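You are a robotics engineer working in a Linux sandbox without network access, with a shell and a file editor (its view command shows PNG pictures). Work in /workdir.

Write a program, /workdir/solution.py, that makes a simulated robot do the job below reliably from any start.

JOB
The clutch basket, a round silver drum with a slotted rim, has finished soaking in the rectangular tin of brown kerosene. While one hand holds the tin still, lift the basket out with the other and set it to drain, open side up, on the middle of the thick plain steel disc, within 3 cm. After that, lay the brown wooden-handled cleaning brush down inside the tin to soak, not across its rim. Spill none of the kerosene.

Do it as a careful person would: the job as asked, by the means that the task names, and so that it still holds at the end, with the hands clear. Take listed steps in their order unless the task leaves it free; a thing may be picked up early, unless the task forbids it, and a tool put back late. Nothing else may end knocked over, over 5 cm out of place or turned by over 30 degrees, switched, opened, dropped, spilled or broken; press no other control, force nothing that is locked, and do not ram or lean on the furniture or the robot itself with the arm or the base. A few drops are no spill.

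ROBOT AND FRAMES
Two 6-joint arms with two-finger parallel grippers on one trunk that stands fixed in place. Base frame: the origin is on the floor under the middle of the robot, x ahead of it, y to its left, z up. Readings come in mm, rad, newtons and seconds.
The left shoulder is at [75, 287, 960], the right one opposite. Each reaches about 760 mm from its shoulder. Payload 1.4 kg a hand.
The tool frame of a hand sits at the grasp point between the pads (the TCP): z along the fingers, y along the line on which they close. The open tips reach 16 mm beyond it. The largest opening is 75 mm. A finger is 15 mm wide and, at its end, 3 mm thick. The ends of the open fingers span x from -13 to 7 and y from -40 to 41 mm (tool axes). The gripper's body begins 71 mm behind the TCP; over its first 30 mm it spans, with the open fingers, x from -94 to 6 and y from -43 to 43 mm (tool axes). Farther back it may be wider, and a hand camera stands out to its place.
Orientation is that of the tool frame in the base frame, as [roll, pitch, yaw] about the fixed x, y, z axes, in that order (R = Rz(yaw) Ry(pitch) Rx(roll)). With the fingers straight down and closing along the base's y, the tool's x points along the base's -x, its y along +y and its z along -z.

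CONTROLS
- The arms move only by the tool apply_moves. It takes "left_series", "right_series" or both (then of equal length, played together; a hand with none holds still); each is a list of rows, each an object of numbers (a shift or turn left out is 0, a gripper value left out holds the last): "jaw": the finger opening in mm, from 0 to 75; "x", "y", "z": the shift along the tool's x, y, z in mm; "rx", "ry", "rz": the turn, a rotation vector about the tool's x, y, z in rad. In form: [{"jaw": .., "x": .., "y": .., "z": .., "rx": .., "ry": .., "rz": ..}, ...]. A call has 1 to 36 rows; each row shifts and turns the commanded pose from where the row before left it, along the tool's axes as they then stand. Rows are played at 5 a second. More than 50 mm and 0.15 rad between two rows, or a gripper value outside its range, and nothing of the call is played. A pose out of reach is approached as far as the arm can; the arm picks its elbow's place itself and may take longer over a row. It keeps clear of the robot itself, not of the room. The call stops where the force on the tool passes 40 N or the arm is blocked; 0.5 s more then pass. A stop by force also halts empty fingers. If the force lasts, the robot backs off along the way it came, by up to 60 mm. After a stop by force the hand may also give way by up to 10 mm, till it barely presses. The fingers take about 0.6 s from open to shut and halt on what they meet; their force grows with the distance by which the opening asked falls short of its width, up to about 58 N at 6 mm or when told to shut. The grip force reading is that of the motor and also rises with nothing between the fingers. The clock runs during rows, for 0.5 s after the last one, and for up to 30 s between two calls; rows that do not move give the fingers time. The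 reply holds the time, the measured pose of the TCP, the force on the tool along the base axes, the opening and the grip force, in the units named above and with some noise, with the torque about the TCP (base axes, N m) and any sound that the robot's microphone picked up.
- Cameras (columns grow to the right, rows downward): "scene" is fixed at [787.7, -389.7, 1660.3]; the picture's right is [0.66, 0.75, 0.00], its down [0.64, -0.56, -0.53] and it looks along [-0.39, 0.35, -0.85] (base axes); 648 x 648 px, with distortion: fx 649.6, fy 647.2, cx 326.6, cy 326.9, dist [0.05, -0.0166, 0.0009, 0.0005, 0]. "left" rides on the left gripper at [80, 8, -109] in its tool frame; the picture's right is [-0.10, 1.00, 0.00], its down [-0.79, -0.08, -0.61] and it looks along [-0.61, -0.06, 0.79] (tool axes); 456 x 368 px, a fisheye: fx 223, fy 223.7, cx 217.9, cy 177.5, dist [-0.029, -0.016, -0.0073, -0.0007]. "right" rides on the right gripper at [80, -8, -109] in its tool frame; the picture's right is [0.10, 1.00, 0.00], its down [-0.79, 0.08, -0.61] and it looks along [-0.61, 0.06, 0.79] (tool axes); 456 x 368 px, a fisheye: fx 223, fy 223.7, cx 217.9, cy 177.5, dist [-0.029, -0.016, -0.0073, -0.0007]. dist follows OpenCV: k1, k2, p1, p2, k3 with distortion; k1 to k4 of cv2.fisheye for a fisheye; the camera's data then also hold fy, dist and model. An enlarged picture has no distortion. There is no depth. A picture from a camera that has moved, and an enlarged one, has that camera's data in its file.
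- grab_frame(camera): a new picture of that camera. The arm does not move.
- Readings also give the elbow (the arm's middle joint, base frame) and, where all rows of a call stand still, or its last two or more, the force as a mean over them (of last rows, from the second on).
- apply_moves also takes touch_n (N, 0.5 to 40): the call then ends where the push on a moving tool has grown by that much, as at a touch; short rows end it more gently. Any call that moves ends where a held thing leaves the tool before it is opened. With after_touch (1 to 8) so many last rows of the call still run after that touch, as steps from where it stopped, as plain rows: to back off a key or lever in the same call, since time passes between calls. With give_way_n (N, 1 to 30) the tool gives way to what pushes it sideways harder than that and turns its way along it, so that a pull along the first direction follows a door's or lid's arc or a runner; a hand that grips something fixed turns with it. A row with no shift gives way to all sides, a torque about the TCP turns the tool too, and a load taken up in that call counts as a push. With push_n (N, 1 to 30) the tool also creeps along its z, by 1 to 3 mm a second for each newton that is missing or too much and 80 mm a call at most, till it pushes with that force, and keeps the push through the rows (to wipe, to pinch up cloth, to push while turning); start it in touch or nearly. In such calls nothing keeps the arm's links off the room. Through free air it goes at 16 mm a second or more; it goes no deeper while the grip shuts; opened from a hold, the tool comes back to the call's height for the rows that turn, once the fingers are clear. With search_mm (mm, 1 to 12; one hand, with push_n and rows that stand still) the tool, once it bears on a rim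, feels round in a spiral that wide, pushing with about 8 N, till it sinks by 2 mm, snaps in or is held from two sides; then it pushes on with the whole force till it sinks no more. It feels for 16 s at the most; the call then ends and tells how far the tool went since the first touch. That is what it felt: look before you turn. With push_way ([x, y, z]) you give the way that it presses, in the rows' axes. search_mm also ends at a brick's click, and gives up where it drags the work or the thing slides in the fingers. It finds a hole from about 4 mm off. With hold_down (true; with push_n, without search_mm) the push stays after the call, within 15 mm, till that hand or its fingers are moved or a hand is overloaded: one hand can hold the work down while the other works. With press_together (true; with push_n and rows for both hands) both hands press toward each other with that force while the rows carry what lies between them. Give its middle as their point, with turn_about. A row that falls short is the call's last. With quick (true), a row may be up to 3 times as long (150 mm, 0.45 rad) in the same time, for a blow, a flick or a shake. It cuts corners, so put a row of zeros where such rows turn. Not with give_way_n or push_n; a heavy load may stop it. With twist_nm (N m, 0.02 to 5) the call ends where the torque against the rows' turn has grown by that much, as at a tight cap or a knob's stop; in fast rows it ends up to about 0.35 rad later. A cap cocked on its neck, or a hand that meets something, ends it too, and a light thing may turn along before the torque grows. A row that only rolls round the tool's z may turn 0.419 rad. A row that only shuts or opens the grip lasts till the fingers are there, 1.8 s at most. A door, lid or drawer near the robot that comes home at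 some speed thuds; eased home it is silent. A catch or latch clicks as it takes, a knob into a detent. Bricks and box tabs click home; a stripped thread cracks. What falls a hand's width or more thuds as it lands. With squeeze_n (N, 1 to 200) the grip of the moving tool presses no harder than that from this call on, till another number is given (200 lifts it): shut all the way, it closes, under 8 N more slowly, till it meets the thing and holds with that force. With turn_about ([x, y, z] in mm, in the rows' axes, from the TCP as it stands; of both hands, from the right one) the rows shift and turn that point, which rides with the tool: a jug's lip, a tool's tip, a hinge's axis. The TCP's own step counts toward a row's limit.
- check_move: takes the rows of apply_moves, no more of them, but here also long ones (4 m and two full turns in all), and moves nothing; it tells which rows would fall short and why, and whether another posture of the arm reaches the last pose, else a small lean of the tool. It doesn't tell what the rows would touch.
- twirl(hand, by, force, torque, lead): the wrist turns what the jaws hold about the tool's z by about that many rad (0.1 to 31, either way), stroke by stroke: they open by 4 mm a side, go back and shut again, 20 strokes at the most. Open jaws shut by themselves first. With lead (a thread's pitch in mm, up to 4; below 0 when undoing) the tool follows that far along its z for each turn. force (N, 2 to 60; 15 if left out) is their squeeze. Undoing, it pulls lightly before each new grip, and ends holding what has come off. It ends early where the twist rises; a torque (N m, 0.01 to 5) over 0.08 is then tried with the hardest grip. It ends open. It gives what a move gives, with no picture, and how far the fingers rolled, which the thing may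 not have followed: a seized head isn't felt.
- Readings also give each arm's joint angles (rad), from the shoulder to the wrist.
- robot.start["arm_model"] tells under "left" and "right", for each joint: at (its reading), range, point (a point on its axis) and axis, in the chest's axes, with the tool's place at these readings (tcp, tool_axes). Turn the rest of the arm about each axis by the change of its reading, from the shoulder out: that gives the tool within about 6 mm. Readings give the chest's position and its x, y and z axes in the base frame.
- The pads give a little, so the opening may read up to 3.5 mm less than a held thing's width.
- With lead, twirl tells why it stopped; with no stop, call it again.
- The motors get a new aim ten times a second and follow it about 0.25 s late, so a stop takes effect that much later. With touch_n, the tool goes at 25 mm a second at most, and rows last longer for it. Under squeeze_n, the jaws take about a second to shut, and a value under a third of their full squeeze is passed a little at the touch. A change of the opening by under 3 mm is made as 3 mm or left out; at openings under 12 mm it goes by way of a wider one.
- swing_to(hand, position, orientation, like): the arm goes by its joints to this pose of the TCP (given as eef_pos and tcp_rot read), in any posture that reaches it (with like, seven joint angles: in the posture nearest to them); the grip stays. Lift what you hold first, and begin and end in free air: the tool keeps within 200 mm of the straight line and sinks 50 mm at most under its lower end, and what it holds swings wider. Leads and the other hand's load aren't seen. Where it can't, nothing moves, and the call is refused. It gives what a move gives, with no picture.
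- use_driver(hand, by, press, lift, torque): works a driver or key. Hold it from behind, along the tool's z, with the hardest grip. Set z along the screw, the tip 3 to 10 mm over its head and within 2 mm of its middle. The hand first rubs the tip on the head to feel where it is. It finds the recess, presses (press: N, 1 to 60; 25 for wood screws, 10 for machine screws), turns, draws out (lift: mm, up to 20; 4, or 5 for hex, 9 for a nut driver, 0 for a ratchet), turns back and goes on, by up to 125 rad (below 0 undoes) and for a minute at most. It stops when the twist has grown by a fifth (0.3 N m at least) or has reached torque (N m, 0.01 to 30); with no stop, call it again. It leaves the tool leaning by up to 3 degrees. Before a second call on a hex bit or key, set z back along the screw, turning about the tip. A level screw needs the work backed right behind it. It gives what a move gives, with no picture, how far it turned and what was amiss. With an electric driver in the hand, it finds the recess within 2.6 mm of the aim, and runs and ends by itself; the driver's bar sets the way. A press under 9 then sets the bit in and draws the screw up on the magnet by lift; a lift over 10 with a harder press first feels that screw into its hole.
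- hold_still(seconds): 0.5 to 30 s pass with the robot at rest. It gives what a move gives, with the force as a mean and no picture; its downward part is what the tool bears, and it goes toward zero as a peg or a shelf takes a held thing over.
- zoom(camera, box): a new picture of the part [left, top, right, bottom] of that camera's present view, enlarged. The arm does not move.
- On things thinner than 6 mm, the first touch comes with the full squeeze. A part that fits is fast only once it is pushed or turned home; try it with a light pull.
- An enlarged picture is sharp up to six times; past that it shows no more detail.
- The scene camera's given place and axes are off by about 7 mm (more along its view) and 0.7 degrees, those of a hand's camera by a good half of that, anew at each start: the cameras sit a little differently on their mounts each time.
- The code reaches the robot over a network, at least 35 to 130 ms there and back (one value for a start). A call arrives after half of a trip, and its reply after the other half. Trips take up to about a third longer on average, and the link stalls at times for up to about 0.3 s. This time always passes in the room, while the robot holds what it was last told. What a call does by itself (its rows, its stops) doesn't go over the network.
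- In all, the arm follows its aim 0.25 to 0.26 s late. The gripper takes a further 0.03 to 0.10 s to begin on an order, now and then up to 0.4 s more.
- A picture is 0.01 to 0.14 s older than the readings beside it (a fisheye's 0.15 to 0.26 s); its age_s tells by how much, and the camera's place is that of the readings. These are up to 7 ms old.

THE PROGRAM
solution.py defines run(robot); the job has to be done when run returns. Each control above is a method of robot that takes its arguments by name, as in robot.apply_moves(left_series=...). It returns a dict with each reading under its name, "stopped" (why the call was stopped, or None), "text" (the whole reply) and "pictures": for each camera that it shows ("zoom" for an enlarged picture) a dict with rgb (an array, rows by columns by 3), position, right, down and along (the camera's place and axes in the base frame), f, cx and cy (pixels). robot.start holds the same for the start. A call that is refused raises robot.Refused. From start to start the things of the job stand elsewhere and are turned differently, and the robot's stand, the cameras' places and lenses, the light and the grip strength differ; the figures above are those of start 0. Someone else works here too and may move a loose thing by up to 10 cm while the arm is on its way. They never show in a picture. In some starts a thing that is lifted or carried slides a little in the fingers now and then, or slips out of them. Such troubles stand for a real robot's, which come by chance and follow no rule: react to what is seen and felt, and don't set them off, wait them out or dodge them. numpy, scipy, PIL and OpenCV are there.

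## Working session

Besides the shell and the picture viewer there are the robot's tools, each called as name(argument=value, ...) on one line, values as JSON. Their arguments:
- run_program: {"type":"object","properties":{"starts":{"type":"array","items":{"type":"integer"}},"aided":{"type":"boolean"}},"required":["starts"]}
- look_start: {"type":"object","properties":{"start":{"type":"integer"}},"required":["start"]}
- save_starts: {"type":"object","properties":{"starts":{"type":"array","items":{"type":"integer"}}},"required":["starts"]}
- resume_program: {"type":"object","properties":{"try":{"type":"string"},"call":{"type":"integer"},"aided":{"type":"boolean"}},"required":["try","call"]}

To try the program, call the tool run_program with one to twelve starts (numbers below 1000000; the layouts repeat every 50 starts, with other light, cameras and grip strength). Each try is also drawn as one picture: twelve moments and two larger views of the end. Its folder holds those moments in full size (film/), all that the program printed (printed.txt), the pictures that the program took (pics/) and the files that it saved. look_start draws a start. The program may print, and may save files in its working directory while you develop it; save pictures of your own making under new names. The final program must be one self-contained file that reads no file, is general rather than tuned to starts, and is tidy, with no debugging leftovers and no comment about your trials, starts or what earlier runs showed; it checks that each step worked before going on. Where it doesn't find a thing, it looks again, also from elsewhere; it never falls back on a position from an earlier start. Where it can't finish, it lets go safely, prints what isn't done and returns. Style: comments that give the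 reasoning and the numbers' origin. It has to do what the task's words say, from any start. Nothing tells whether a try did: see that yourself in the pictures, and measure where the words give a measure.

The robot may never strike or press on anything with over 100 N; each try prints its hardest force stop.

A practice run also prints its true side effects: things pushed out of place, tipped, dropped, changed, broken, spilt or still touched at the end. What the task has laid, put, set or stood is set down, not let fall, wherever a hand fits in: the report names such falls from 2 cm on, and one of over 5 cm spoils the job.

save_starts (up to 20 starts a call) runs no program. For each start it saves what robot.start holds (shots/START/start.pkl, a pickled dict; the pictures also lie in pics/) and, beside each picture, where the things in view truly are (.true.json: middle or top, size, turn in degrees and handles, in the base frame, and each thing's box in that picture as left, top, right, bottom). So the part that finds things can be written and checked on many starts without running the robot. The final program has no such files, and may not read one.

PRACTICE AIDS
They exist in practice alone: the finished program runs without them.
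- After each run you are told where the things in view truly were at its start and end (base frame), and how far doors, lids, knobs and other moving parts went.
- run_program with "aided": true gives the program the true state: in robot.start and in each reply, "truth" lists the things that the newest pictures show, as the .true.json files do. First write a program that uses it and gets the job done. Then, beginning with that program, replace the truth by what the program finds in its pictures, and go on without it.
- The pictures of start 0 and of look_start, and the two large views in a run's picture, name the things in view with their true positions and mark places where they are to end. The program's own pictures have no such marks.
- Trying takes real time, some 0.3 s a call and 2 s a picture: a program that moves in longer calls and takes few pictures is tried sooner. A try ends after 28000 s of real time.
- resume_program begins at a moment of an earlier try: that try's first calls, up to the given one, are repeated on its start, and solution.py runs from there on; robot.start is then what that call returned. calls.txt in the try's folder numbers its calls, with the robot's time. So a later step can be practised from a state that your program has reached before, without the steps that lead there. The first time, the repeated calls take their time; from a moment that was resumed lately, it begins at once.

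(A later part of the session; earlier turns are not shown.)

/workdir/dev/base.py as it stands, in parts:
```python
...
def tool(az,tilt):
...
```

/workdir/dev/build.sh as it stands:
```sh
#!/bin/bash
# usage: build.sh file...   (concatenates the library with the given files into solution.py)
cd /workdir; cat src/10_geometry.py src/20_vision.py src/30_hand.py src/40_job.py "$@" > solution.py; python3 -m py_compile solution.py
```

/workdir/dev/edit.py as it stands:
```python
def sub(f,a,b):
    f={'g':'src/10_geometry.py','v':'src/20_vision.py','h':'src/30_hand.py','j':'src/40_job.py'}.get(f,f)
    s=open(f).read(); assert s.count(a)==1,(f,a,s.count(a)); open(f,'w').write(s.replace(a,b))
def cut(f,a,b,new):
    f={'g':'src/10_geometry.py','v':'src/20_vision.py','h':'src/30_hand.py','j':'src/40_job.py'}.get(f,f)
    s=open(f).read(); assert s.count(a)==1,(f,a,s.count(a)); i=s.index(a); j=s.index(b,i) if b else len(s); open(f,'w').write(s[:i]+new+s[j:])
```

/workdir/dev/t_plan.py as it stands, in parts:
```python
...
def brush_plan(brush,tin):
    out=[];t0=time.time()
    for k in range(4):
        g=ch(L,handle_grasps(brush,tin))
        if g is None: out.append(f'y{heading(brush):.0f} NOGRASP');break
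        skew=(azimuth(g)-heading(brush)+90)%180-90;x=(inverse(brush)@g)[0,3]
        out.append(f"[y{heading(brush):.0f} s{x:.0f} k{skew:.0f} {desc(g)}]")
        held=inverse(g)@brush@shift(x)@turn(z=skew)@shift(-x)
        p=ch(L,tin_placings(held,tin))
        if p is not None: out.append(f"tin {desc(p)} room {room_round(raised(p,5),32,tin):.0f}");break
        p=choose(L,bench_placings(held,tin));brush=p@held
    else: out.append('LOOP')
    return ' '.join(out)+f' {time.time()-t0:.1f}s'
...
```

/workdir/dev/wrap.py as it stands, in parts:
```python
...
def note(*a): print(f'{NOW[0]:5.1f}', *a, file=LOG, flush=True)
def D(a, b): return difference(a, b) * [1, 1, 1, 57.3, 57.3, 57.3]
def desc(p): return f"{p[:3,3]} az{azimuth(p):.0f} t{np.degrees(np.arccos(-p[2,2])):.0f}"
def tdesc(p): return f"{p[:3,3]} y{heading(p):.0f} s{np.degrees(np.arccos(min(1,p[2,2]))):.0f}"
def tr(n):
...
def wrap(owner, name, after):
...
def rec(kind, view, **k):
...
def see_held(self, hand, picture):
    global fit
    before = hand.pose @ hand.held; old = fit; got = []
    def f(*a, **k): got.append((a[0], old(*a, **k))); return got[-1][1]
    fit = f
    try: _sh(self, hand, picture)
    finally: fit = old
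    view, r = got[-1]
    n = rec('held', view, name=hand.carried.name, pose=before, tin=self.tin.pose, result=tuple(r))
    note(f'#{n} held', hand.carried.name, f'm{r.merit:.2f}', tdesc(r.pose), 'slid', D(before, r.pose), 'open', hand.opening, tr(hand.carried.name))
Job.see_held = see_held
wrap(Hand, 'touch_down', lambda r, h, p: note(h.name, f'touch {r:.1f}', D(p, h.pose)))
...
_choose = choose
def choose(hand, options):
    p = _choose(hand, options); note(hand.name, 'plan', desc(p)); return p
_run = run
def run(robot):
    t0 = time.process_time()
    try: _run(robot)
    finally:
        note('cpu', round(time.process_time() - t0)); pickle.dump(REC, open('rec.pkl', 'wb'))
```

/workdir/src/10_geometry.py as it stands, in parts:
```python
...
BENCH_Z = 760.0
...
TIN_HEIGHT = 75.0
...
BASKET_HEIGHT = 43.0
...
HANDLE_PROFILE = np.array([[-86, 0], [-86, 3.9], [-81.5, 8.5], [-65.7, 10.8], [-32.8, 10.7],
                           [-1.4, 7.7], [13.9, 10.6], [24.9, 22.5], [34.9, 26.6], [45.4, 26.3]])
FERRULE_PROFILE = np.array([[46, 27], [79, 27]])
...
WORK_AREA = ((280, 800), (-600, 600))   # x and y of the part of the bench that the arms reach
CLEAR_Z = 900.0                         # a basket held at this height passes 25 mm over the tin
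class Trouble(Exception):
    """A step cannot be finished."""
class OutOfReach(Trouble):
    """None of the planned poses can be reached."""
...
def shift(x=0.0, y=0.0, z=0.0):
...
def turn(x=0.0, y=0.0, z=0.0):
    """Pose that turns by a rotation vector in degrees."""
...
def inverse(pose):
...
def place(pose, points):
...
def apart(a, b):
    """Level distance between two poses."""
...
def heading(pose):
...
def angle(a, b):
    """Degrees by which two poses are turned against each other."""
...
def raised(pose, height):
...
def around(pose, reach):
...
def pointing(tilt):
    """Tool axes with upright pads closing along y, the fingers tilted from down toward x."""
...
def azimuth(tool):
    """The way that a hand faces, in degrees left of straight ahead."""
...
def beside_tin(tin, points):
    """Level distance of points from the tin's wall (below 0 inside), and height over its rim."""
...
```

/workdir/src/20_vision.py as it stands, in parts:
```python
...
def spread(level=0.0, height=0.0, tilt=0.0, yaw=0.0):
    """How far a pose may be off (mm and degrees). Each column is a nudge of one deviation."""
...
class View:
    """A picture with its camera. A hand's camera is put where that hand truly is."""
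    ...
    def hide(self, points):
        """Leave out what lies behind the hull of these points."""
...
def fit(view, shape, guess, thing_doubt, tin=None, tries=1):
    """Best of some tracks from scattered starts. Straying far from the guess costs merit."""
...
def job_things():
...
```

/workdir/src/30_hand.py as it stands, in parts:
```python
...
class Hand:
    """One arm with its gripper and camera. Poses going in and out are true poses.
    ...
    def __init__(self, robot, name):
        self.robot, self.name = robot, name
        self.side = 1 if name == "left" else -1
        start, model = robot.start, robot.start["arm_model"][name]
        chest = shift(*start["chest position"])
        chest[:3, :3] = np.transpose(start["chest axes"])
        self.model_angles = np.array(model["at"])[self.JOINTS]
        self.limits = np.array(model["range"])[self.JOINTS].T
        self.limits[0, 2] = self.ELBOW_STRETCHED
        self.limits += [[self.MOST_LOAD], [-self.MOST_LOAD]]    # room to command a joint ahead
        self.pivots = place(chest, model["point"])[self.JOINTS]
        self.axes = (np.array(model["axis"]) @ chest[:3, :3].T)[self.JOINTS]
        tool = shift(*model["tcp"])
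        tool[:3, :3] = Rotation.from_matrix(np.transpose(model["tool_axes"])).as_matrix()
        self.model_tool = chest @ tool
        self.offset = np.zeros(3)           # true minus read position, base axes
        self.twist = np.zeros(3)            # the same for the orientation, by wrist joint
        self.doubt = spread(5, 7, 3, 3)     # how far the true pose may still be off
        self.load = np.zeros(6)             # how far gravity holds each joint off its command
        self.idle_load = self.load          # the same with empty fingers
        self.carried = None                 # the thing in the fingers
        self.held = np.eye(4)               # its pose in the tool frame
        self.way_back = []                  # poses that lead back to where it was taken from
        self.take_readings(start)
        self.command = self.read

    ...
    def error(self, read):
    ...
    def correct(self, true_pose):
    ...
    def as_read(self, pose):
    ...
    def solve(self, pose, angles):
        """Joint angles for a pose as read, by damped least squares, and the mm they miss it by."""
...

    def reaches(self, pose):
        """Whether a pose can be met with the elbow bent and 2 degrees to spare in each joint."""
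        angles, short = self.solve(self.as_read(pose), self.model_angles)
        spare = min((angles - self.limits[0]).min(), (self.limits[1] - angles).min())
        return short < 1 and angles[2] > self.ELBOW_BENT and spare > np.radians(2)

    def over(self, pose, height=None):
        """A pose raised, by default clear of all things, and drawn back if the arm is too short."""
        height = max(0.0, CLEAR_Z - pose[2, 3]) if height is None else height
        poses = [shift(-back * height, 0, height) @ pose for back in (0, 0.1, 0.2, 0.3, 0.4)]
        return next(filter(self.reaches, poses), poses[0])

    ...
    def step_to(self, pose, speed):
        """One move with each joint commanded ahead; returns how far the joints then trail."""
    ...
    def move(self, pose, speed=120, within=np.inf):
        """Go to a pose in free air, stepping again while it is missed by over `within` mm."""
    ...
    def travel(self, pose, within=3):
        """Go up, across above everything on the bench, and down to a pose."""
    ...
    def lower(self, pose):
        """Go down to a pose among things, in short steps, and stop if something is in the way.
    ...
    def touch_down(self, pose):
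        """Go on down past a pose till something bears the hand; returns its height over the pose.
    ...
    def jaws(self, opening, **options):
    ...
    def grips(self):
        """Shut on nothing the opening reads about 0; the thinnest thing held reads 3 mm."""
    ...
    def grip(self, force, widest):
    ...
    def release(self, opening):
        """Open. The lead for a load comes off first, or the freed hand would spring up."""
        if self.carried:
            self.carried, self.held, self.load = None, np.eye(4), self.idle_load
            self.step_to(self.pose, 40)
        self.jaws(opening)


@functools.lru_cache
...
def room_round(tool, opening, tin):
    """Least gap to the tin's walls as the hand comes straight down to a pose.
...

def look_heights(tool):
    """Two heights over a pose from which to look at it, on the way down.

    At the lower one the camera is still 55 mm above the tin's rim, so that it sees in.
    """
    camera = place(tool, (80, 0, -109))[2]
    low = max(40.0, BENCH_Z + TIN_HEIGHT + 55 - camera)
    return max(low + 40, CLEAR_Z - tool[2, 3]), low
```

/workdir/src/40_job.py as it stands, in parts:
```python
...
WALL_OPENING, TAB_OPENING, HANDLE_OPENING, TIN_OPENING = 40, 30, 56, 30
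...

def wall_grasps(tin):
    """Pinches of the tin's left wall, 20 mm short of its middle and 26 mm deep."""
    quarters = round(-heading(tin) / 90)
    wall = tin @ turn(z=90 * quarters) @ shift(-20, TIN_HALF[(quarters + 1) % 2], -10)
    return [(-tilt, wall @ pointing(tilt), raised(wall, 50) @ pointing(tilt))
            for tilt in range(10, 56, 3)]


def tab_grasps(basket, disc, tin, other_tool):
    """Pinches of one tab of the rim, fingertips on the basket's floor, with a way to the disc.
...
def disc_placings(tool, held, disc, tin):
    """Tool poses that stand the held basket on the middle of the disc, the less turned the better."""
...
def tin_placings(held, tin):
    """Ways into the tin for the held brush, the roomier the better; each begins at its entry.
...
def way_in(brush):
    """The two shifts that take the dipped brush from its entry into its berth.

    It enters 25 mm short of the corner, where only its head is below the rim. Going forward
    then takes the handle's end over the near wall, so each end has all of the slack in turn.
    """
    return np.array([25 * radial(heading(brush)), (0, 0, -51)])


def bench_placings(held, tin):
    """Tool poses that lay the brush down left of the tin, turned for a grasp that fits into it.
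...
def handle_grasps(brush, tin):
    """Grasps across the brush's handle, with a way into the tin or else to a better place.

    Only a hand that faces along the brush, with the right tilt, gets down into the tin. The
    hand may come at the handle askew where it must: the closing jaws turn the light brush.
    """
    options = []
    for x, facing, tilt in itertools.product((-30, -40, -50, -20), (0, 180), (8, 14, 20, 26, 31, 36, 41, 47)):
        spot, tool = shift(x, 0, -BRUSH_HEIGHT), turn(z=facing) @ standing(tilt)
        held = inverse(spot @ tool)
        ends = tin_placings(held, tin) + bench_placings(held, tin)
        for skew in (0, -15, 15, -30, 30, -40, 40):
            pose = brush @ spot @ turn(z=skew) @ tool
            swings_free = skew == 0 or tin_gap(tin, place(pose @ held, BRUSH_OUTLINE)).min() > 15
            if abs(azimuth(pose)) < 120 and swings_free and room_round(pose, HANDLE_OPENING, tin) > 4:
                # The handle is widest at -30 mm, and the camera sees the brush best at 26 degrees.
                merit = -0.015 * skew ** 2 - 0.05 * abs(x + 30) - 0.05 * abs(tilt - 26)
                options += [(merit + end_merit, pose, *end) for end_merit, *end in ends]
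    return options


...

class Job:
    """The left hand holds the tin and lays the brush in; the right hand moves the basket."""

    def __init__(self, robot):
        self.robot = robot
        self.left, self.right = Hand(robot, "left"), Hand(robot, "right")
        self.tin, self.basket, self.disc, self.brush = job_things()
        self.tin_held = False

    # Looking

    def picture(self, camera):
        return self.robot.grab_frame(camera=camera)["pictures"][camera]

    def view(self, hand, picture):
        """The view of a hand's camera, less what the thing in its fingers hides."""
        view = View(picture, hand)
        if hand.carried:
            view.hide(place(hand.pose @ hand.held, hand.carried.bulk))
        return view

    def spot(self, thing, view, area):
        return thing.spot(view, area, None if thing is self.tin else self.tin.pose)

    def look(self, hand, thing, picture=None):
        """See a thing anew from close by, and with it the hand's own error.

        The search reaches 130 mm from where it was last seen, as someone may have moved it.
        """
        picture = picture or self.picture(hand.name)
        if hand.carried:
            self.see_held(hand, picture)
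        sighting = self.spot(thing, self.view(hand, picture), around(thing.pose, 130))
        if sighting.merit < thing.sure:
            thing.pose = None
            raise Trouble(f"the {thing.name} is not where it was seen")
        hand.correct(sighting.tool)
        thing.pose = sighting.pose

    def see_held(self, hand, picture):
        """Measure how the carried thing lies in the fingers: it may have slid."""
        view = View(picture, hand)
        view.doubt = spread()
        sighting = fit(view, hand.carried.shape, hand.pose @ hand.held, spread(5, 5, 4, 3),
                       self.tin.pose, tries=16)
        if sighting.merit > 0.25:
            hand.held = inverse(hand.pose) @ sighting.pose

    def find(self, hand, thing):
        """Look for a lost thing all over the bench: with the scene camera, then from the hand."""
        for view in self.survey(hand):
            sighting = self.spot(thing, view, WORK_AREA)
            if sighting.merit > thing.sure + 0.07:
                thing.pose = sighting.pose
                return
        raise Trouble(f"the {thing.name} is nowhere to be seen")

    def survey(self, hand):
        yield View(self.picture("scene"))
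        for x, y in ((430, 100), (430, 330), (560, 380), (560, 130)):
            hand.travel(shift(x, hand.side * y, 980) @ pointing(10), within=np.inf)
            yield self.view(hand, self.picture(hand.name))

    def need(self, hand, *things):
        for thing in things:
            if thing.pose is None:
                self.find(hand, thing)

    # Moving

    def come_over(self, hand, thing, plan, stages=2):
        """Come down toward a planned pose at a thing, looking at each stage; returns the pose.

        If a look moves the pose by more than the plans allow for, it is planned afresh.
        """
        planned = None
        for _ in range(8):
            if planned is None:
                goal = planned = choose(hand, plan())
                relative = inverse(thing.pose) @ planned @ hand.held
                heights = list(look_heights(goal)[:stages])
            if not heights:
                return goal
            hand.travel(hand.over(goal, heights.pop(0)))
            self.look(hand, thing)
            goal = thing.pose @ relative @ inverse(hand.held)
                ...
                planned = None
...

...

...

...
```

```bash
cd /workdir; cat > dev/x.py <<'E'
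from edit import *
sub('j','(0, 0, -51)','(0, 0, -49)')
cut('h','    def reaches','    def over','''    def reaches(self, pose, bend=ELBOW_BENT):
        """Whether a pose can be met with the elbow bent and 2 degrees to spare in each joint."""
        angles, short = self.solve(self.as_read(pose), self.model_angles)
        spare = min((angles - self.limits[0]).min(), (self.limits[1] - angles).min())
        return short < 1 and angles[2] > bend and spare > np.radians(2)

''')
sub('h','''        self.carried = None                 # the thing in the fingers
''','''        self.shut = False
        self.carried = None                 # the thing in the fingers
''')
sub('h','''        self.idle_load = self.load
        self.jaws(0, squeeze_n=force)
''','''        self.idle_load, self.shut = self.load, True
        self.jaws(0, squeeze_n=force)
''')
sub('h','''            self.step_to(self.pose, 40)
        self.jaws(opening)
''','''            self.step_to(self.pose, 40)
        self.jaws(opening)
        self.shut = False
''')
cut('j','def choose','def wall_grasps','''def choose(hand, options):
    """The first pose of the best option (merit, pose, later poses) whose poses are all reached.

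    An almost stretched arm leaves no room for corrections, so that is the last resort.
    """
    options = sorted(options, key=lambda option: -option[0])
    for bend in (hand.ELBOW_BENT, 0.45):
        reached = {}
        for _, *poses in options:
            for pose in poses:
                if id(pose) not in reached:
                    reached[id(pose)] = hand.reaches(pose, bend)
                if not reached[id(pose)]:
                    break
            else:
                return poses[0]
    raise OutOfReach(f"the {hand.name} hand does not reach that far")


''')
cut('j','class Job:',None,'''class Job:
    """The left hand holds the tin and lays the brush in; the right hand moves the basket."""

    def __init__(self, robot):
        self.robot = robot
        self.left, self.right = Hand(robot, "left"), Hand(robot, "right")
        self.tin, self.basket, self.disc, self.brush = job_things()

    # Looking

    def picture(self, camera):
        return self.robot.grab_frame(camera=camera)["pictures"][camera]

    def view(self, hand, picture):
        """The view of a hand's camera, less what the thing in its fingers hides."""
        view = View(picture, hand)
        if hand.carried:
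            view.hide(place(hand.pose @ hand.held, hand.carried.bulk))
        return view

    def spot(self, thing, view, area):
        return thing.spot(view, area, None if thing is self.tin else self.tin.pose)

    def at_tin(self, thing):
        return self.tin.pose is not None and beside_tin(self.tin.pose, thing.pose[:3, 3])[0] < 0

    def recognise(self, hand, thing, picture):
        """Seek a thing up to 130 mm from where it was last seen: someone may have moved it."""
        sighting = self.spot(thing, self.view(hand, picture), around(thing.pose, 130))
        if sighting.merit > thing.sure:
            hand.correct(sighting.tool)
            thing.pose = sighting.pose
        return sighting.merit > thing.sure

    def look(self, hand, thing):
        """See a thing anew from close by, and with it the hand's own error."""
        picture = self.picture(hand.name)
        if hand.carried:
            self.see_held(hand, picture)
        if thing is not self.tin and self.at_tin(thing):
            self.recognise(hand, self.tin, picture)     # its wide rim shows that error best
        if not self.recognise(hand, thing, picture):
            thing.pose = None
            raise Trouble(f"the {thing.name} is not where it was seen")

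    def see_held(self, hand, picture):
        """Measure how the carried thing lies: it can slide along the pads and swivel on them."""
        view = View(picture, hand)
        axes = hand.pose[:3, :3]
        view.doubt = block_diag(axes, axes) * [5, 3, 5, *np.radians([1.5, 4, 1.5])]
        sighting = fit(view, hand.carried.shape, hand.pose @ hand.held, spread(), self.tin.pose, 40)
        if sighting.merit > 0.25:           # low, as the fingers hide half of it
            hand.held = inverse(sighting.tool) @ sighting.pose

    def survey(self, hand):
        """Views of the bench: from the scene camera, then with the hand at other places."""
        yield View(self.picture("scene"))
        for x, y, z in ((330, 330, 1000), (330, 100, 1000), (450, 100, 930), (470, 350, 930)):
            hand.travel(shift(x, hand.side * y, z) @ pointing(5), within=np.inf)
            yield self.view(hand, self.picture(hand.name))
            yield View(self.picture("scene"))

    def need(self, hand, *things):
        """Look all over the bench for those things that are not yet found, or lost."""
        for thing in things:
            if thing.pose is None:
                sightings = (self.spot(thing, view, WORK_AREA) for view in self.survey(hand))
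                # The whole bench holds more clutter than one spot, so more merit is asked for.
                found = (seen.pose for seen in sightings if seen.merit > thing.sure + 0.07)
                thing.pose = next(found, None)
            if thing.pose is None:
                raise Trouble(f"the {thing.name} is nowhere to be seen")

    # Moving

    def come_over(self, hand, thing, plan):
        """Come down toward a planned pose at a thing, looking at each stage; returns the pose.

        If a look moves the pose by more than the plans allow for, it is planned afresh.
        """
        planned = None
        for _ in range(8):
            if planned is None:
                goal = planned = choose(hand, plan())
                relative = inverse(thing.pose) @ planned @ hand.held
                heights = look_heights(goal, hand.carried)
            if not heights:
                return goal
            hand.travel(hand.over(goal, heights.pop(0)))
            self.look(hand, thing)
            goal = thing.pose @ relative @ inverse(hand.held)
            if apart(goal, planned) > 8 or angle(goal, planned) > 6:
                planned = None
        raise Trouble(f"the {thing.name} is seen somewhere else at each look")

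    def pick(self, hand, thing, grasp, widest, feel=True):
        """Grip just above what the fingertips feel under them: the height seen is 4 mm unsure.

        Both things are held far from their middle, so it takes the full squeeze.
        """
        hand.lower(raised(grasp, 6))
        if feel:
            grasp = raised(grasp, hand.touch_down(grasp) + 1)
        hand.step_to(grasp, 40)
        hand.grip(200, widest)
        hand.carried, hand.held = thing, inverse(hand.pose) @ thing.pose
        hand.way_back = [grasp]

    def let_go(self, hand, opening):
        """Open, and draw back to see how the thing has come to rest."""
        thing = hand.carried
        thing.pose = hand.pose @ hand.held
        hand.release(opening)
        hand.move(raised(hand.pose, 40), 60)        # straight up while among walls or tabs
        hand.move(hand.over(hand.pose), 80, within=5)
        self.look(hand, thing)

    def set_down(self, hand, goal, opening):
        hand.lower(raised(goal, 10))
        hand.touch_down(goal)
        self.let_go(hand, opening)

    def put_back(self, hand):
        """Return the carried thing by the way that it was lifted."""
        hand.travel(hand.way_back[0])
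        for pose in hand.way_back[1:-1]:
            hand.lower(pose)
        self.set_down(hand, hand.way_back[-1], TAB_OPENING)

    # The basket

    def hold_tin(self):
        hand = self.left
        self.need(hand, self.tin)
        hand.jaws(WALL_OPENING)
        grasp = self.come_over(hand, self.tin, lambda: wall_grasps(self.tin.pose))
        hand.lower(grasp)
        hand.grip(20, widest=9)             # 20 N hold the thin wall without bending it
        return True

    def basket_on_disc(self):
        basket, disc = self.basket.pose, self.disc.pose
        # 20 mm, as 10 of the 30 mm allowed are kept for what the cameras get wrong.
        return apart(basket, disc) < 20 and abs(basket[2, 3] - disc[2, 3] - BASKET_HEIGHT) < 8

    def lift_basket(self):
        hand, basket = self.right, self.basket
        self.need(hand, self.disc, basket)
        hand.jaws(TAB_OPENING)
        grasp = self.come_over(hand, basket, lambda: tab_grasps(
            basket.pose, self.disc.pose, self.tin.pose, self.left.pose))
        if self.basket_on_disc():
            return
        self.pick(hand, basket, grasp, widest=10)
        in_tin = self.at_tin(basket)
        # Out through the tin's middle, 13 mm to the right to pass the other gripper's body.
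        aside = in_tin * (self.tin.pose[:2, 3] - (0, 13) - basket.pose[:2, 3])
        start = hand.way_back[0]
        # The first steps are short: the arm sags as it takes the weight and has to learn it.
        for height in (10, 25, 50, 75, max(CLEAR_Z - start[2, 3], 80)):
            pose = shift(*aside * min(height / 50, 1), height) @ start
            hand.move(pose, 60, within=4)
            hand.way_back.insert(0, pose)
        if in_tin:
            self.robot.hold_still(seconds=2)        # the kerosene runs off into the tin

    def drain_basket(self):
        hand, disc = self.right, self.disc
        if not hand.carried:
            self.lift_basket()
        if hand.carried:
            self.need(hand, disc)
            goal = self.come_over(hand, disc, lambda: disc_placings(
                hand.pose, hand.held, disc.pose, self.tin.pose))
            self.set_down(hand, goal, TAB_OPENING)
        return self.basket_on_disc()

    def leave_tin(self):
        hand = self.left
        hand.release(WALL_OPENING)
        hand.move(hand.over(hand.pose), 80, within=5)
        self.need(hand, self.tin)
        self.look(hand, self.tin)
        return True

    # The brush

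    def brush_in_tin(self):
        """Whether both ends of the brush are inside the walls and well below the rim."""
        ends = place(self.brush.pose, [(HANDLE_PROFILE[0, 0], 0, 0), (FERRULE_PROFILE[1, 0], 0, 0)])
        level, height = beside_tin(self.tin.pose, ends)
        return level.max() < 10 and height.max() < -15

    def lift_brush(self):
        hand, brush = self.left, self.brush
        hand.jaws(HANDLE_OPENING)
        grasp = self.come_over(hand, brush, lambda: handle_grasps(brush.pose, self.tin.pose))
        if self.brush_in_tin():
            return
        self.pick(hand, brush, grasp, widest=32, feel=brush.pose[2, 3] < BENCH_Z + 20)
        # The jaws have turned the handle straight and drawn it into their middle.
        skew = (azimuth(hand.pose) - heading(brush.pose) + 90) % 180 - 90
        gripped = shift(inverse(hand.held)[0, 3])
        hand.held = hand.held @ gripped @ turn(z=skew) @ inverse(gripped)
        hand.held[1, 3] = 0
        hand.move(hand.over(hand.way_back[0]), 80, within=5)
        hand.way_back.insert(0, hand.pose)
        self.see_held(hand, self.picture(hand.name))

    def lay_brush(self):
        """Into the tin; if this grasp does not allow that, onto the bench to be taken anew."""
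        hand, tin = self.left, self.tin
        try:
            entry = self.come_over(hand, tin, lambda: tin_placings(hand.held, tin.pose))
        except OutOfReach:
            goal = choose(hand, bench_placings(hand.held, tin.pose))
            hand.travel(hand.over(goal))
            self.set_down(hand, goal, HANDLE_OPENING)
            return
        forward, down = way_in(entry @ hand.held)
        hand.lower(entry)
        hand.lower(shift(*forward) @ entry)
        hand.lower(shift(*forward + down) @ entry)
        self.let_go(hand, TIN_OPENING)

    def soak_brush(self):
        hand = self.left
        self.need(hand, self.tin)
        if not hand.carried:
            self.need(hand, self.brush)
            if not self.brush_in_tin():
                self.lift_brush()
        if hand.carried:
            self.lay_brush()
        return self.brush_in_tin()

    # Trying, and giving up

    def achieve(self, hand, step, tries):
        """Repeat a step till it reports its goal met; each try goes on from how things are."""
        reason = "it did not end where it should"
        for _ in range(tries):
            try:
                if step():
                    return
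            except Trouble as trouble:
                reason = str(trouble)
                print(f"Trying again: {reason}")
                self.back_off(hand)
                if hand.carried and isinstance(trouble, OutOfReach):
                    with contextlib.suppress(Trouble):
                        self.put_back(hand)         # so that it can be grasped another way
        raise Trouble(reason)

    def back_off(self, hand):
        """Rise clear, keeping what is still carried. What has slipped out lies about below."""
        dropped = None if hand.grips() else hand.carried
        with contextlib.suppress(Trouble):
            if dropped:
                dropped.pose = hand.pose @ hand.held
            if dropped or hand.shut and not hand.carried:
                hand.release(min(hand.opening + 25, 75))
            hand.move(hand.over(hand.pose), 80, within=8)
        if dropped:
            with contextlib.suppress(Trouble):
                self.look(hand, dropped)

    def clear(self, hand):
        """Put back what is still carried, let go, and take the hand out of the way."""
        with contextlib.suppress(Trouble):
            if hand.carried:
                self.put_back(hand)
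        with contextlib.suppress(Trouble):
            if hand.shut:
                hand.release(WALL_OPENING)
            hand.travel(shift(280, hand.side * 220, 1010) @ pointing(0), within=np.inf)


def run(robot):
    job = Job(robot)
    left_to_do = "the basket is not on the disc and the brush is not in the tin"
    try:
        job.need(job.left, job.tin, job.brush)
        job.need(job.right, job.disc, job.basket)
        job.achieve(job.left, job.hold_tin, tries=4)
        job.achieve(job.right, job.drain_basket, tries=7)
        left_to_do = "the brush is not in the tin"
        job.clear(job.right)
        job.achieve(job.left, job.leave_tin, tries=3)
        job.achieve(job.left, job.soak_brush, tries=9)
        print("Done: the basket drains on the disc and the brush soaks in the tin.")
    except Trouble as trouble:
        print(f"Not done: {left_to_do} ({trouble}).")
        job.clear(job.right)
    job.clear(job.left)
''')
cut('h','def look_heights',None,'''def look_heights(tool, carrying):
    """Heights over a pose from which to look at it, on the way down.

    What is carried hides the place when it is any nearer. An empty hand looks again lower
    down, with its camera still 55 mm above the tin's rim, so that it sees in.
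    """
    clear = CLEAR_Z - tool[2, 3]
    if carrying:
        return [max(55.0, clear)]
    low = max(40.0, BENCH_Z + TIN_HEIGHT + 55 - place(tool, (80, 0, -109))[2])
    return [max(low + 40, clear), low]
''')
sub('dev/wrap.py','''    n = rec('held', view, name=hand.carried.name, pose=before, tin=self.tin.pose, result=tuple(r))
    note(f'#{n} held', hand.carried.name, f'm{r.merit:.2f}', tdesc(r.pose), 'slid', D(before, r.pose),''','''    n = rec('held', view, name=hand.carried.name, pose=before, tin=self.tin.pose, result=tuple(r))
    now = hand.pose @ inverse(r.tool) @ r.pose
    note(f'#{n} held', hand.carried.name, f'm{r.merit:.2f}', tdesc(now), 'slid', D(before, now),''')
sub('dev/wrap.py','''y{heading(p):.0f} s{np.degrees(np.arccos(min(1,p[2,2]))):.0f}"''','''y{heading(p):.0f} p{-np.degrees(np.arcsin(p[2,0])):.0f} r{np.degrees(np.arcsin(p[2,1])):.0f}"''')
sub('dev/t_plan.py','''room {room_round(raised(p,5),32,tin):.0f}''','''''')
E
python3 dev/x.py; (python3 dev/t_plan.py $(seq 0 19) > dev/o1.txt &  python3 dev/t_plan.py $(seq 20 39) > dev/o2.txt; wait); cat dev/o1.txt dev/o2.txt
```

```text
0 [560.  20.] az-0 t16 | az-15 t34 20 | az-15 t34 0.2s | [501. 243.] [y112 s-50 k-30 az82 t26] tin az-55 t16  1.6s
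1 [610. -30.] az-0 t31 | az-15 t38 20 | az-15 t38 0.2s | [684. 243.] [y105 s-30 k40 az-35 t41] [y-85 s-30 k0 az-85 t47] tin az-55 t37  4.1s
2 [610.  20.] az-0 t28 | az-15 t46 10 | az-15 t46 0.2s | [512. 241.] [y-125 s-30 k0 az55 t14] [y-70 s-30 k0 az-70 t41] tin az-55 t31  1.8s
3 [610.  70.] az-0 t22 | az15 t50 5 | az15 t50 0.3s | [489. 348.] [y-129 s-30 k40 az-89 t36] tin az-55 t26  1.8s
4 [510.  70.] az-0 t10 | az-15 t30 19 | az-15 t30 0.2s | [504. 306.] [y-6 s-30 k0 az-6 t26] tin az-55 t16  0.3s
5 [560.  20.] az-0 t16 | az-15 t34 20 | az-15 t34 0.1s | [499. 276.] [y40 s-30 k0 az40 t31] tin az-55 t21  0.3s
6 [510. -30.] az-0 t10 | az-15 t26 18 | az-15 t26 0.2s | [420. 304.] [y-49 s-30 k0 az-49 t26] tin az-55 t16  0.3s
7 [510.  20.] az-0 t10 | az-15 t26 18 | az-15 t26 0.1s | [453. 388.] [y-71 s-30 k0 az-71 t26] tin az-55 t16  0.4s
8 [560.  70.] az-0 t13 | az-15 t42 15 | az-15 t42 0.2s | [568. 351.] [y-19 s-30 k0 az-19 t26] tin az-55 t16  0.3s
9 [560. -30.] az-0 t19 | az-15 t26 18 | az-15 t26 0.2s | [590. 191.] [y1 s-30 k0 az1 t36] tin az-55 t26  0.4s
10 [610.  70.] az-0 t22 | az15 t50 5 | az15 t50 0.2s | [521. 359.] [y-136 s-30 k0 az44 t26] [y-70 s-30 k0 az-70 t36] tin az-55 t26  2.3s
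11 [510.  70.] az-0 t10 | az-15 t30 19 | az-15 t30 0.2s | [499. 315.] [y-178 s-30 k0 az2 t26] tin az-55 t36  0.3s
12 [610. -30.] az-0 t31 | az-15 t42 15 | az-15 t42 0.2s | [646. 196.] [y176 s-30 k-0 az-4 t36] [y-85 s-30 k0 az-85 t47] tin az-55 t37  2.0s
13 [560.  70.] az-0 t13 | az-15 t42 15 | az-15 t42 0.2s | [543. 459.] [y-102 s-40 k0 az78 t36] tin az-55 t46  0.5s
14 [560.  20.] az-0 t16 | az-15 t34 20 | az-15 t34 0.2s | [601. 248.] [y129 s-30 k-0 az-51 t26] [y-70 s-30 k0 az-70 t31] tin az-55 t21  2.1s
15 [610. -30.] az-0 t31 | az-15 t38 20 | az-15 t38 0.2s | [524. 265.] [y-22 s-30 k0 az-22 t47] tin az-55 t37  0.5s
16 [560.  70.] az-0 t13 | az-15 t42 15 | az-15 t42 0.2s | [593. 302.] [y176 s-40 k-0 az-4 t36] tin az-55 t46  0.4s
17 [560.  20.] az-0 t16 | az-15 t34 20 | az-15 t34 0.2s | [460. 300.] [y2 s-30 k0 az2 t31] tin az-55 t21  0.3s
18 [560. -30.] az-0 t19 | az-15 t26 18 | az-15 t26 0.1s | [497. 360.] [y-106 s-40 k15 az-91 t31] tin az-55 t21  1.0s
19 [610.  20.] az-0 t28 | az-15 t46 10 | az-15 t46 0.2s | [514. 238.] [y-42 s-30 k0 az-42 t41] tin az-55 t31  0.4s
20 [560. -30.] az-0 t19 | az-15 t26 18 | az-15 t26 0.2s | [476. 185.] [y170 s-30 k0 az-10 t26] [y-85 s-30 k0 az-85 t36] tin az-55 t26  1.9s
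21 [510.  20.] az-0 t10 | az-15 t26 18 | az-15 t26 0.2s | [378. 260.] [y-98 s-30 k0 az-98 t26] tin az-55 t16  0.4s
22 [510. -30.] az-0 t10 | az-15 t26 18 | az-15 t26 0.2s | [400. 147.] [y10 s-30 k0 az10 t26] tin az-55 t16  0.3s
23 [510.  20.] az-0 t10 | az-15 t26 18 | az-15 t26 0.1s | [537. 292.] [y-30 s-30 k0 az-30 t26] tin az-55 t16  0.3s
24 [510.  70.] az-0 t10 | az-15 t30 19 | az-15 t30 0.1s | [431. 424.] [y-106 s-30 k0 az74 t26] tin az-55 t36  0.3s
25 [560. -30.] az-0 t19 | az-15 t34 20 | az-15 t34 0.2s | [578. 189.] [y10 s-30 k0 az10 t36] tin az-55 t26  0.3s
26 [560.  20.] az-0 t16 | az-15 t34 20 | az-15 t34 0.2s | [450. 267.] [y-110 s-30 k15 az-95 t31] tin az-55 t21  1.2s
27 [510.  20.] az-0 t10 | az-15 t26 18 | az-15 t26 0.1s | [420. 229.] [y142 s-30 k0 az-38 t31] tin az-55 t41  0.3s
28 [560. -30.] az-0 t19 | az-15 t26 18 | az-15 t26 0.2s | [603. 235.] [y-119 s-30 k0 az61 t36] [y-85 s-30 k0 az-85 t36] tin az-55 t26  2.6s
29 [560.  20.] az-0 t16 | az-15 t34 20 | az-15 t34 0.1s | [397. 188.] [y92 s-30 k-15 az77 t31] tin az-55 t21  1.0s
30 [610.  20.] az-0 t28 | az-15 t46 10 | az-15 t46 0.2s | [580. 227.] [y-151 s-30 k0 az29 t26] [y-70 s-30 k0 az-70 t41] tin az-55 t31  1.7s
31 [510. -30.] az-0 t10 | az-15 t26 18 | az-15 t26 0.1s | [563. 196.] [y141 s-30 k0 az-39 t36] tin az-55 t46  0.5s
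32 [560.  20.] az-0 t16 | az-15 t34 20 | az-15 t34 0.2s | [459. 274.] [y114 s-30 k-40 az74 t31] tin az-55 t21  1.7s
33 [560.  20.] az-0 t16 | az-15 t34 20 | az-15 t34 0.2s | [544. 239.] [y35 s-30 k0 az35 t31] tin az-55 t21  0.4s
34 [560.  20.] az-0 t16 | az-15 t34 20 | az-15 t34 0.2s | [514. 310.] [y156 s-30 k-0 az-24 t14] [y-70 s-30 k0 az-70 t31] tin az-55 t21  2.0s
35 [610.  20.] az-0 t28 | az-15 t46 10 | az-15 t46 0.2s | [520. 291.] [y-16 s-30 k0 az-16 t41] tin az-55 t31  0.5s
36 [560.  20.] az-0 t16 | az-15 t34 20 | az-15 t34 0.2s | [513. 302.] [y-179 s-30 k0 az1 t14] [y-70 s-30 k0 az-70 t31] tin az-55 t21  1.8s
37 [560.  20.] az-0 t16 | az-15 t34 20 | az-15 t34 0.2s | [452. 361.] [y-119 s-30 k30 az-89 t31] tin az-55 t21  1.5s
38 [560.  70.] az-0 t13 | az-15 t42 15 | az-15 t42 0.3s | [498. 357.] [y43 s-30 k0 az43 t26] tin az-55 t16  0.4s
39 [560.  20.] az-0 t16 | az-15 t34 20 | az-15 t34 0.2s | [593. 325.] [y-161 s-30 k0 az19 t26] [y-70 s-30 k0 az-70 t31] tin az-55 t21  1.5s
```

```bash
cd /workdir; cat > dev/x.py <<'E'
from edit import *
sub('j','- 0.05 * abs(tilt - 26)','- 0.007 * (tilt - 26) ** 2')
E
python3 dev/x.py; dev/build.sh dev/wrap.py
```

```text
(no output)
```

run_program(starts=[1,17,13,2], aided=true)

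```text
start 1: the program ran to its end; ended at 350 s after 263 calls; force stops 0; side effects: none; picture: runs/013_start1/film.png
truly, at the start (base frame, mm): clutch basket middle [610.0, -30.0, 785.0], turned -90.0 degrees; kerosene wash tin middle [610.0, -30.0, 797.0], turned -90.0 degrees; steel anvil disc middle [662.0, -244.0, 773.0], turned 113.0 degrees; cleaning brush middle [684.0, 243.0, 767.0], turned 105.0 degrees
truly, at the end (base frame, mm): clutch basket middle [669.0, -244.0, 808.0], turned -92.0 degrees; kerosene wash tin middle [631.0, -54.0, 797.0], turned -86.0 degrees; steel anvil disc middle [662.0, -244.0, 773.0], turned 113.0 degrees; cleaning brush middle [457.0, 284.0, 767.0], turned -82.0 degrees
truly, parts that move: main bearing ring turns from 0 (shut) to 360 (open) degrees: 0 at the start, 0 to 0 on the way, 0 at the end; connecting rod turns from 0 (shut) to 360 (open) degrees: 0 at the start, 0 to 0 on the way, 0 at the end; lower bearing ring turns from 0 (shut) to 360 (open) degrees: 0 at the start, 0 to 0 on the way, 0 at the end
Trying again: something is in the way of the left hand
Trying again: something is in the way of the left hand
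Trying again: something is in the way of the left hand
Trying again: something is in the way of the left hand
Trying again: something is in the way of the left hand
Trying again: the left hand does not reach that far
Trying again: something is in the way of the left hand
Trying again: something is in the way of the left hand
Not done: the brush is not in the tin (something is in the way of the left hand).

start 17: the program ran to its end; ended at 133 s after 96 calls; force stops 0; side effects: none; picture: runs/013_start17/film.png
truly, at the start (base frame, mm): clutch basket middle [560.0, 20.0, 785.0], turned -90.0 degrees; kerosene wash tin middle [560.0, 20.0, 797.0], turned -90.0 degrees; steel anvil disc middle [622.0, -260.0, 773.0], turned -130.0 degrees; cleaning brush middle [460.0, 300.0, 767.0], turned 2.0 degrees
truly, at the end (base frame, mm): clutch basket middle [626.0, -260.0, 808.0], turned -91.0 degrees; kerosene wash tin middle [561.0, 18.0, 797.0], turned -90.0 degrees; steel anvil disc middle [622.0, -260.0, 773.0], turned -130.0 degrees; cleaning brush middle [546.0, 38.0, 780.0], turned -56.0 degrees
truly, parts that move: main bearing ring turns from 0 (shut) to 360 (open) degrees: 0 at the start, 0 to 0 on the way, 0 at the end
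Done: the basket drains on the disc and the brush soaks in the tin.

start 13: the program ran to its end; ended at 215 s after 155 calls; force stops 0; side effects: none; picture: runs/013_start13/film.png
truly, at the start (base frame, mm): clutch basket middle [560.0, 70.0, 785.0], turned -90.0 degrees; kerosene wash tin middle [560.0, 70.0, 797.0], turned -90.0 degrees; steel anvil disc middle [615.0, -253.0, 773.0], turned 103.0 degrees; cleaning brush middle [543.0, 459.0, 767.0], turned -102.0 degrees; gear shift shaft middle [739.0, -92.0, 766.0], turned -90.0 degrees
truly, at the end (base frame, mm): clutch basket middle [628.0, -252.0, 808.0], turned -90.0 degrees; kerosene wash tin middle [560.0, 70.0, 797.0], turned -90.0 degrees; steel anvil disc middle [615.0, -253.0, 773.0], turned 103.0 degrees; cleaning brush middle [544.0, 88.0, 780.0], turned -56.0 degrees
truly, parts that move: main bearing ring turns from 0 (shut) to 360 (open) degrees: 0 at the start, 0 to 0 on the way, 0 at the end; lower bearing ring turns from 0 (shut) to 360 (open) degrees: 0 at the start, 0 to 0 on the way, 0 at the end; connecting rod turns from 0 (shut) to 360 (open) degrees: 0 at the start, 0 to 0 on the way, 0 at the end
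Trying again: the tin is not where it was seen
Trying again: the tin is not where it was seen
Done: the basket drains on the disc and the brush soaks in the tin.

start 2: the program ran to its end; ended at 272 s after 200 calls; force stops 0; side effects: none; picture: runs/013_start2/film.png
truly, at the start (base frame, mm): clutch basket middle [610.0, 20.0, 785.0], turned -90.0 degrees; kerosene wash tin middle [610.0, 20.0, 797.0], turned -90.0 degrees; steel anvil disc middle [612.0, -326.0, 773.0], turned 150.0 degrees; cleaning brush middle [512.0, 241.0, 767.0], turned -125.0 degrees
truly, at the end (base frame, mm): clutch basket middle [619.0, -321.0, 808.0], turned -89.0 degrees; kerosene wash tin middle [610.0, 20.0, 797.0], turned -90.0 degrees; steel anvil disc middle [612.0, -326.0, 773.0], turned 150.0 degrees; cleaning brush middle [498.0, 262.0, 767.0], turned -125.0 degrees
truly, parts that move: main bearing ring turns from 0 (shut) to 360 (open) degrees: 0 at the start, 0 to 0 on the way, 0 at the end; lower bearing ring turns from 0 (shut) to 360 (open) degrees: 0 at the start, 0 to 0 on the way, 0 at the end; connecting rod turns from 0 (shut) to 360 (open) degrees: 0 at the start, 0 to 0 on the way, 0 at the end
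Trying again: the right hand stopped short: stopped in row 3 (right hand): the held thing left the tool; the commanded pose is now the measured one
Trying again: something is in the way of the right hand
Trying again: the left hand stopped short: stopped in row 6 (left hand): the held thing left the tool; the commanded pose is now the measured one
Trying again: the left hand stopped short: stopped in row 6 (left hand): the held thing left the tool; the commanded pose is now the measured one
Trying again: the left hand does not reach that far
Trying again: the left hand does not reach that far
Trying again: the left hand does not reach that far
Trying again: the left hand does not reach that far
Trying again: the left hand does not reach that far
Trying again: the left hand does not reach that far
Trying again: the left hand does not reach that far
Not done: the brush is not in the tin (the left hand does not reach that far).
```

```bash
cd /workdir; sed -n '/leave\|left release/,$p' runs/013_start1/log.txt | cut -c1-190 | head -70
```

```text
 83.8 left release [593.2  67.9 826.4] az3 t31
 86.7 #14 spot tin left m0.51 [620.  -40.6 835. ] y2 p-0 r0 hand [-0.1  0.5 -0.5  0.1 -0.4 -0.2] T[610.0, -31.0, 797.0] y-90.0 s0
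 88.6 left plan [697.6 209.7 776.1] az-36 t40
 95.1 #15 spot brush left m0.75 [680.4 236.4 772.5] y106 p-1 r0 hand [-0.   0.2  2.4 -0.4  0.1 -0.2] T[684.0, 243.0, 767.0] y105.0 s1
 95.1 left plan [688.7 207.5 776.1] az-34 t40
 98.6 #16 spot brush left m0.76 [680.1 232.2 772.5] y106 p-1 r0 hand [ 0.   0.1  0.1 -0.4  0.1 -0. ] T[684.0, 243.0, 767.0] y105.0 s1
102.0 #17 spot brush left m0.76 [681.8 235.9 772.5] y106 p-1 r0 hand [ 0.  -0.1  0.1  0.4 -0.1 -0. ] T[684.0, 243.0, 767.0] y105.0 s1
111.1 left lowered [690.2 207.  782.1] az-34 t40 [ 2.  -0.4  2.3 -0.1 -0.5 -0.1]
112.6 left touch -0.6 [ 1.2  0.1 -0.6 -0.1 -0.6  0.1]
115.2 left grip 19.8
118.7 #18 held brush m0.29 [635.9 227.7 897.3] y146 p-4 r-0 slid [ 0.3 -1.3  5.8  1.2  1.8 -0. ] open 19.8 T[642.0, 227.0, 885.0] y146.0 s3
118.7 left plan [476.2 324.5 780.7] az95 t45
133.6 left lowered [476.2 324.5 790.7] az95 t45 [-2.5  0.7 -0.4  0.1  0.5  0.1]
135.2 left touch 1.9 [ 1.3 -0.8  1.9 -0.1 -0.5 -0.3]
138.5 left release [476.9 324.1 783.8] az95 t45
141.9 #19 spot brush left m0.46 [485.3 306.2 772.5] y-85 p-1 r0 hand [ 0.1 -0.2  1.1 -0.1 -0.1 -0.1] T[478.0, 297.0, 767.0] y-85.0 s1
144.0 left plan [480.7 356.1 775.8] az-85 t42
154.5 #20 spot brush left m0.69 [464.8 297.5 772.5] y-85 p-1 r0 hand [ 0.   0.1  0.4 -0.4 -0.2 -0. ] T[478.0, 297.0, 767.0] y-85.0 s1
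154.5 left plan [460.  347.4 775.8] az-85 t42
158.8 #21 spot brush left m0.72 [464.1 297.  772.5] y-85 p-1 r0 hand [ 0.   0.   1.2 -0.3 -0.   0. ] T[478.0, 297.0, 767.0] y-85.0 s1
161.3 #22 spot brush left m0.74 [465.9 296.8 772.5] y-85 p-1 r0 hand [-0.1  0.   1.8 -0.   0.1 -0. ] T[478.0, 297.0, 767.0] y-85.0 s1
169.0 left lowered [461.3 346.7 781.8] az-85 t42 [-0.6 -0.4 -2.  -0.1  0.3 -0. ]
171.3 left touch -2.5 [ 0.3  0.2 -2.5  0.  -0.1 -0.1]
174.0 left grip 19.8
176.4 #23 held brush m0.36 [458.5 296.6 894.6] y-85 p-2 r-1 slid [-5.2 -0.3  1.2 -0.8  0.4  0.1] open 19.8 T[466.0, 294.0, 889.0] y-86.0 s2
176.4 left plan [566.4  33.2 862.4] az-53 t30
183.2 #24 held brush m0.37 [582.4  -7.8 896.3] y-54 p12 r-0 slid [-1.   1.3 -1.8  1.3  0.8 -0.3] open 19.8 T[587.0, 0.0, 886.0] y-54.0 s11
183.2 #25 spot tin left m0.43 [608.9 -43.9 835. ] y1 p-0 r0 hand [ 0.1  0.  -0.7 -0.  -0.2 -0.1] T[610.0, -31.0, 797.0] y-90.0 s0
183.2 left plan [557.4  29.9 862.9] az-54 t32
186.8 #26 held brush m0.36 [579.  -11.7 903. ] y-55 p8 r-0 slid [ 0.3 -0.6  2.6 -1.7 -1.3  0. ] open 19.8 T[583.0, -4.0, 890.0] y-55.0 s9
186.8 #27 spot tin left m0.44 [609.3 -43.7 835. ] y1 p-0 r0 hand [-0.  -0.   0.2 -0.1 -0.3 -0. ] T[610.0, -31.0, 797.0] y-90.0 s0
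193.5 left lowered [557.8  30.3 862.1] az-54 t30 [ 1.6 -0.6  0.7  0.  -0.2  0.1]
198.5 left lowered [572.3  10.  862.1] az-54 t30 [-1.6  2.5  1.8  0.4  0.6 -0. ]
202.0   ! lower something is in the way of the left hand
205.1 left MISS [562.3   7.4 900. ] az-54 t31 [-0.4 -2.7  5.3 -0.6 -0.2 -0.5] [ 0.2 -0.9 -0.4 -0.8 -0.7  0.1]
205.1 left plan [557.8  30.3 862.1] az-54 t30
208.2 #28 held brush m0.37 [580.7  -9.  901.4] y-54 p11 r0 slid [ 0.1  0.9 -1.6  1.1  0.6  0.3] open 19.8 T[583.0, -4.0, 890.0] y-55.0 s11
208.2 #29 spot tin left m0.44 [616.2 -46.5 835. ] y2 p-0 r0 hand [-0.4  0.2 -1.1  0.5 -0.3 -0.3] T[617.0, -37.0, 797.0] y-89.0 s0
212.3   ! lower something is in the way of the left hand
213.7 left plan [562.9  25.8 862.7] az-53 t31
214.9 #30 held brush m0.34 [583.1 -13.4 903.3] y-53 p11 r0 slid [ 0.1  0.1 -1.5  1.   0.6  0.2] open 19.8 T[587.0, -7.0, 894.0] y-53.0 s9
214.9 #31 spot tin left m0.46 [615.4 -49.1 835. ] y2 p-0 r0 hand [ 0.1  0.2 -1.   0.3 -0.2  0.1] T[617.0, -37.0, 797.0] y-89.0 s0
216.7   ! lower something is in the way of the left hand
218.6 left plan [562.3  23.6 863.3] az-54 t32
220.6 #32 held brush m0.38 [585.6 -17.5 902.6] y-53 p10 r0 slid [-0.1  0.1 -0.   0.3 -0.  -0. ] open 19.8 T[589.0, -12.0, 896.0] y-54.0 s8
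220.6 #33 spot tin left m0.50 [615.7 -47.8 835. ] y2 p-0 r0 hand [-0.  -0.1  0.7 -0.1 -0.2 -0. ] T[617.0, -37.0, 797.0] y-89.0 s0
225.7 left lowered [562.6  24.9 863.2] az-54 t32 [ 0.3 -1.   1.6 -0.3 -0.3 -0. ]
231.0 left MISS [577.6   4.9 863.2] az-54 t32 [-2.5  2.8 -5.9  0.7  0.8  0.1] [ 0.4 -0.4 -1.1 -2.8 -0.9  0.2]
231.0 left lowered [577.6   4.9 863.2] az-54 t32 [-2.5  2.8 -5.9  0.7  0.8  0.1]
233.7   ! lower something is in the way of the left hand
236.8 left plan [562.6  24.9 863.2] az-54 t32
238.0 #34 held brush m0.37 [587.9 -16.9 905.2] y-53 p9 r-0 slid [ 0.6 -0.7  1.  -0.8 -0.8 -0. ] open 19.8 T[590.0, -12.0, 896.0] y-54.0 s8
238.0 #35 spot tin left m0.47 [622.5 -53.1 835. ] y3 p-0 r0 hand [ 0.  -0.1 -0.6  0.2 -0.   0.1] T[622.0, -44.0, 797.0] y-88.0 s0
241.4   ! lower something is in the way of the left hand
242.6 left plan [567.7  19.  863. ] az-52 t31
243.8 #36 held brush m0.36 [574.8 -21.5 902.1] y-53 p9 r-0 slid [-0.3 -0.1  0.7 -0.4 -0.3 -0.1] open 19.8 T[578.0, -14.0, 892.0] y-53.0 s9
243.8 #37 spot tin left m0.44 [621.4 -55.1 835. ] y3 p-0 r0 hand [ 0.1  0.1 -0.2  0.  -0.   0.1] T[622.0, -44.0, 797.0] y-88.0 s0
248.2 left lowered [566.9  17.1 862.7] az-52 t31 [-0.9 -1.   1.2 -0.1 -0.1  0.2]
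248.2   ! lower the left hand does not reach that far
254.4 left MISS [459.4 346.7 900. ] az-85 t42 [ 5.   4.7  8.5  1.5 -1.6 -0.1] [ 0.2 -0.3 -0.7 -0.2 -0.9  0.2]
262.3 left lowered [461.3 346.7 784.3] az-85 t42 [-0.3 -1.  -2.  -0.2  0.2 -0.1]
263.7 left touch 0.1 [-0.5 -0.   0.1 -0.2 -0.   0.2]
266.0 left release [459.8 347.  775.6] az-85 t42
269.5 #38 spot brush left m0.69 [455.5 294.6 772.5] y-84 p-1 r0 hand [-0.   0.   0.1 -0.6 -0.2  0. ] T[468.0, 293.0, 767.0] y-84.0 s1
271.8 left plan [452.5 324.5 775.5] az-84 t48
275.2 #39 spot brush left m0.58 [453.8 294.1 772.5] y-85 p-1 r0 hand [-0.  -0.1  0.7 -0.1  0.   0. ] T[468.0, 293.0, 767.0] y-84.0 s1
277.6 #40 spot brush left m0.66 [455.1 295.9 772.5] y-85 p-1 r0 hand [-0.1 -0.1  0.9  0.1  0.1 -0. ] T[468.0, 293.0, 767.0] y-84.0 s1
284.1 left lowered [452.2 325.8 781.5] az-85 t48 [-0.9 -0.2 -0.8 -0.  -0.1 -0. ]
287.2 left touch -6.2 [-1.1 -1.2 -6.2 -0.8  0.2  0.3]
289.9 left grip 20.0
```

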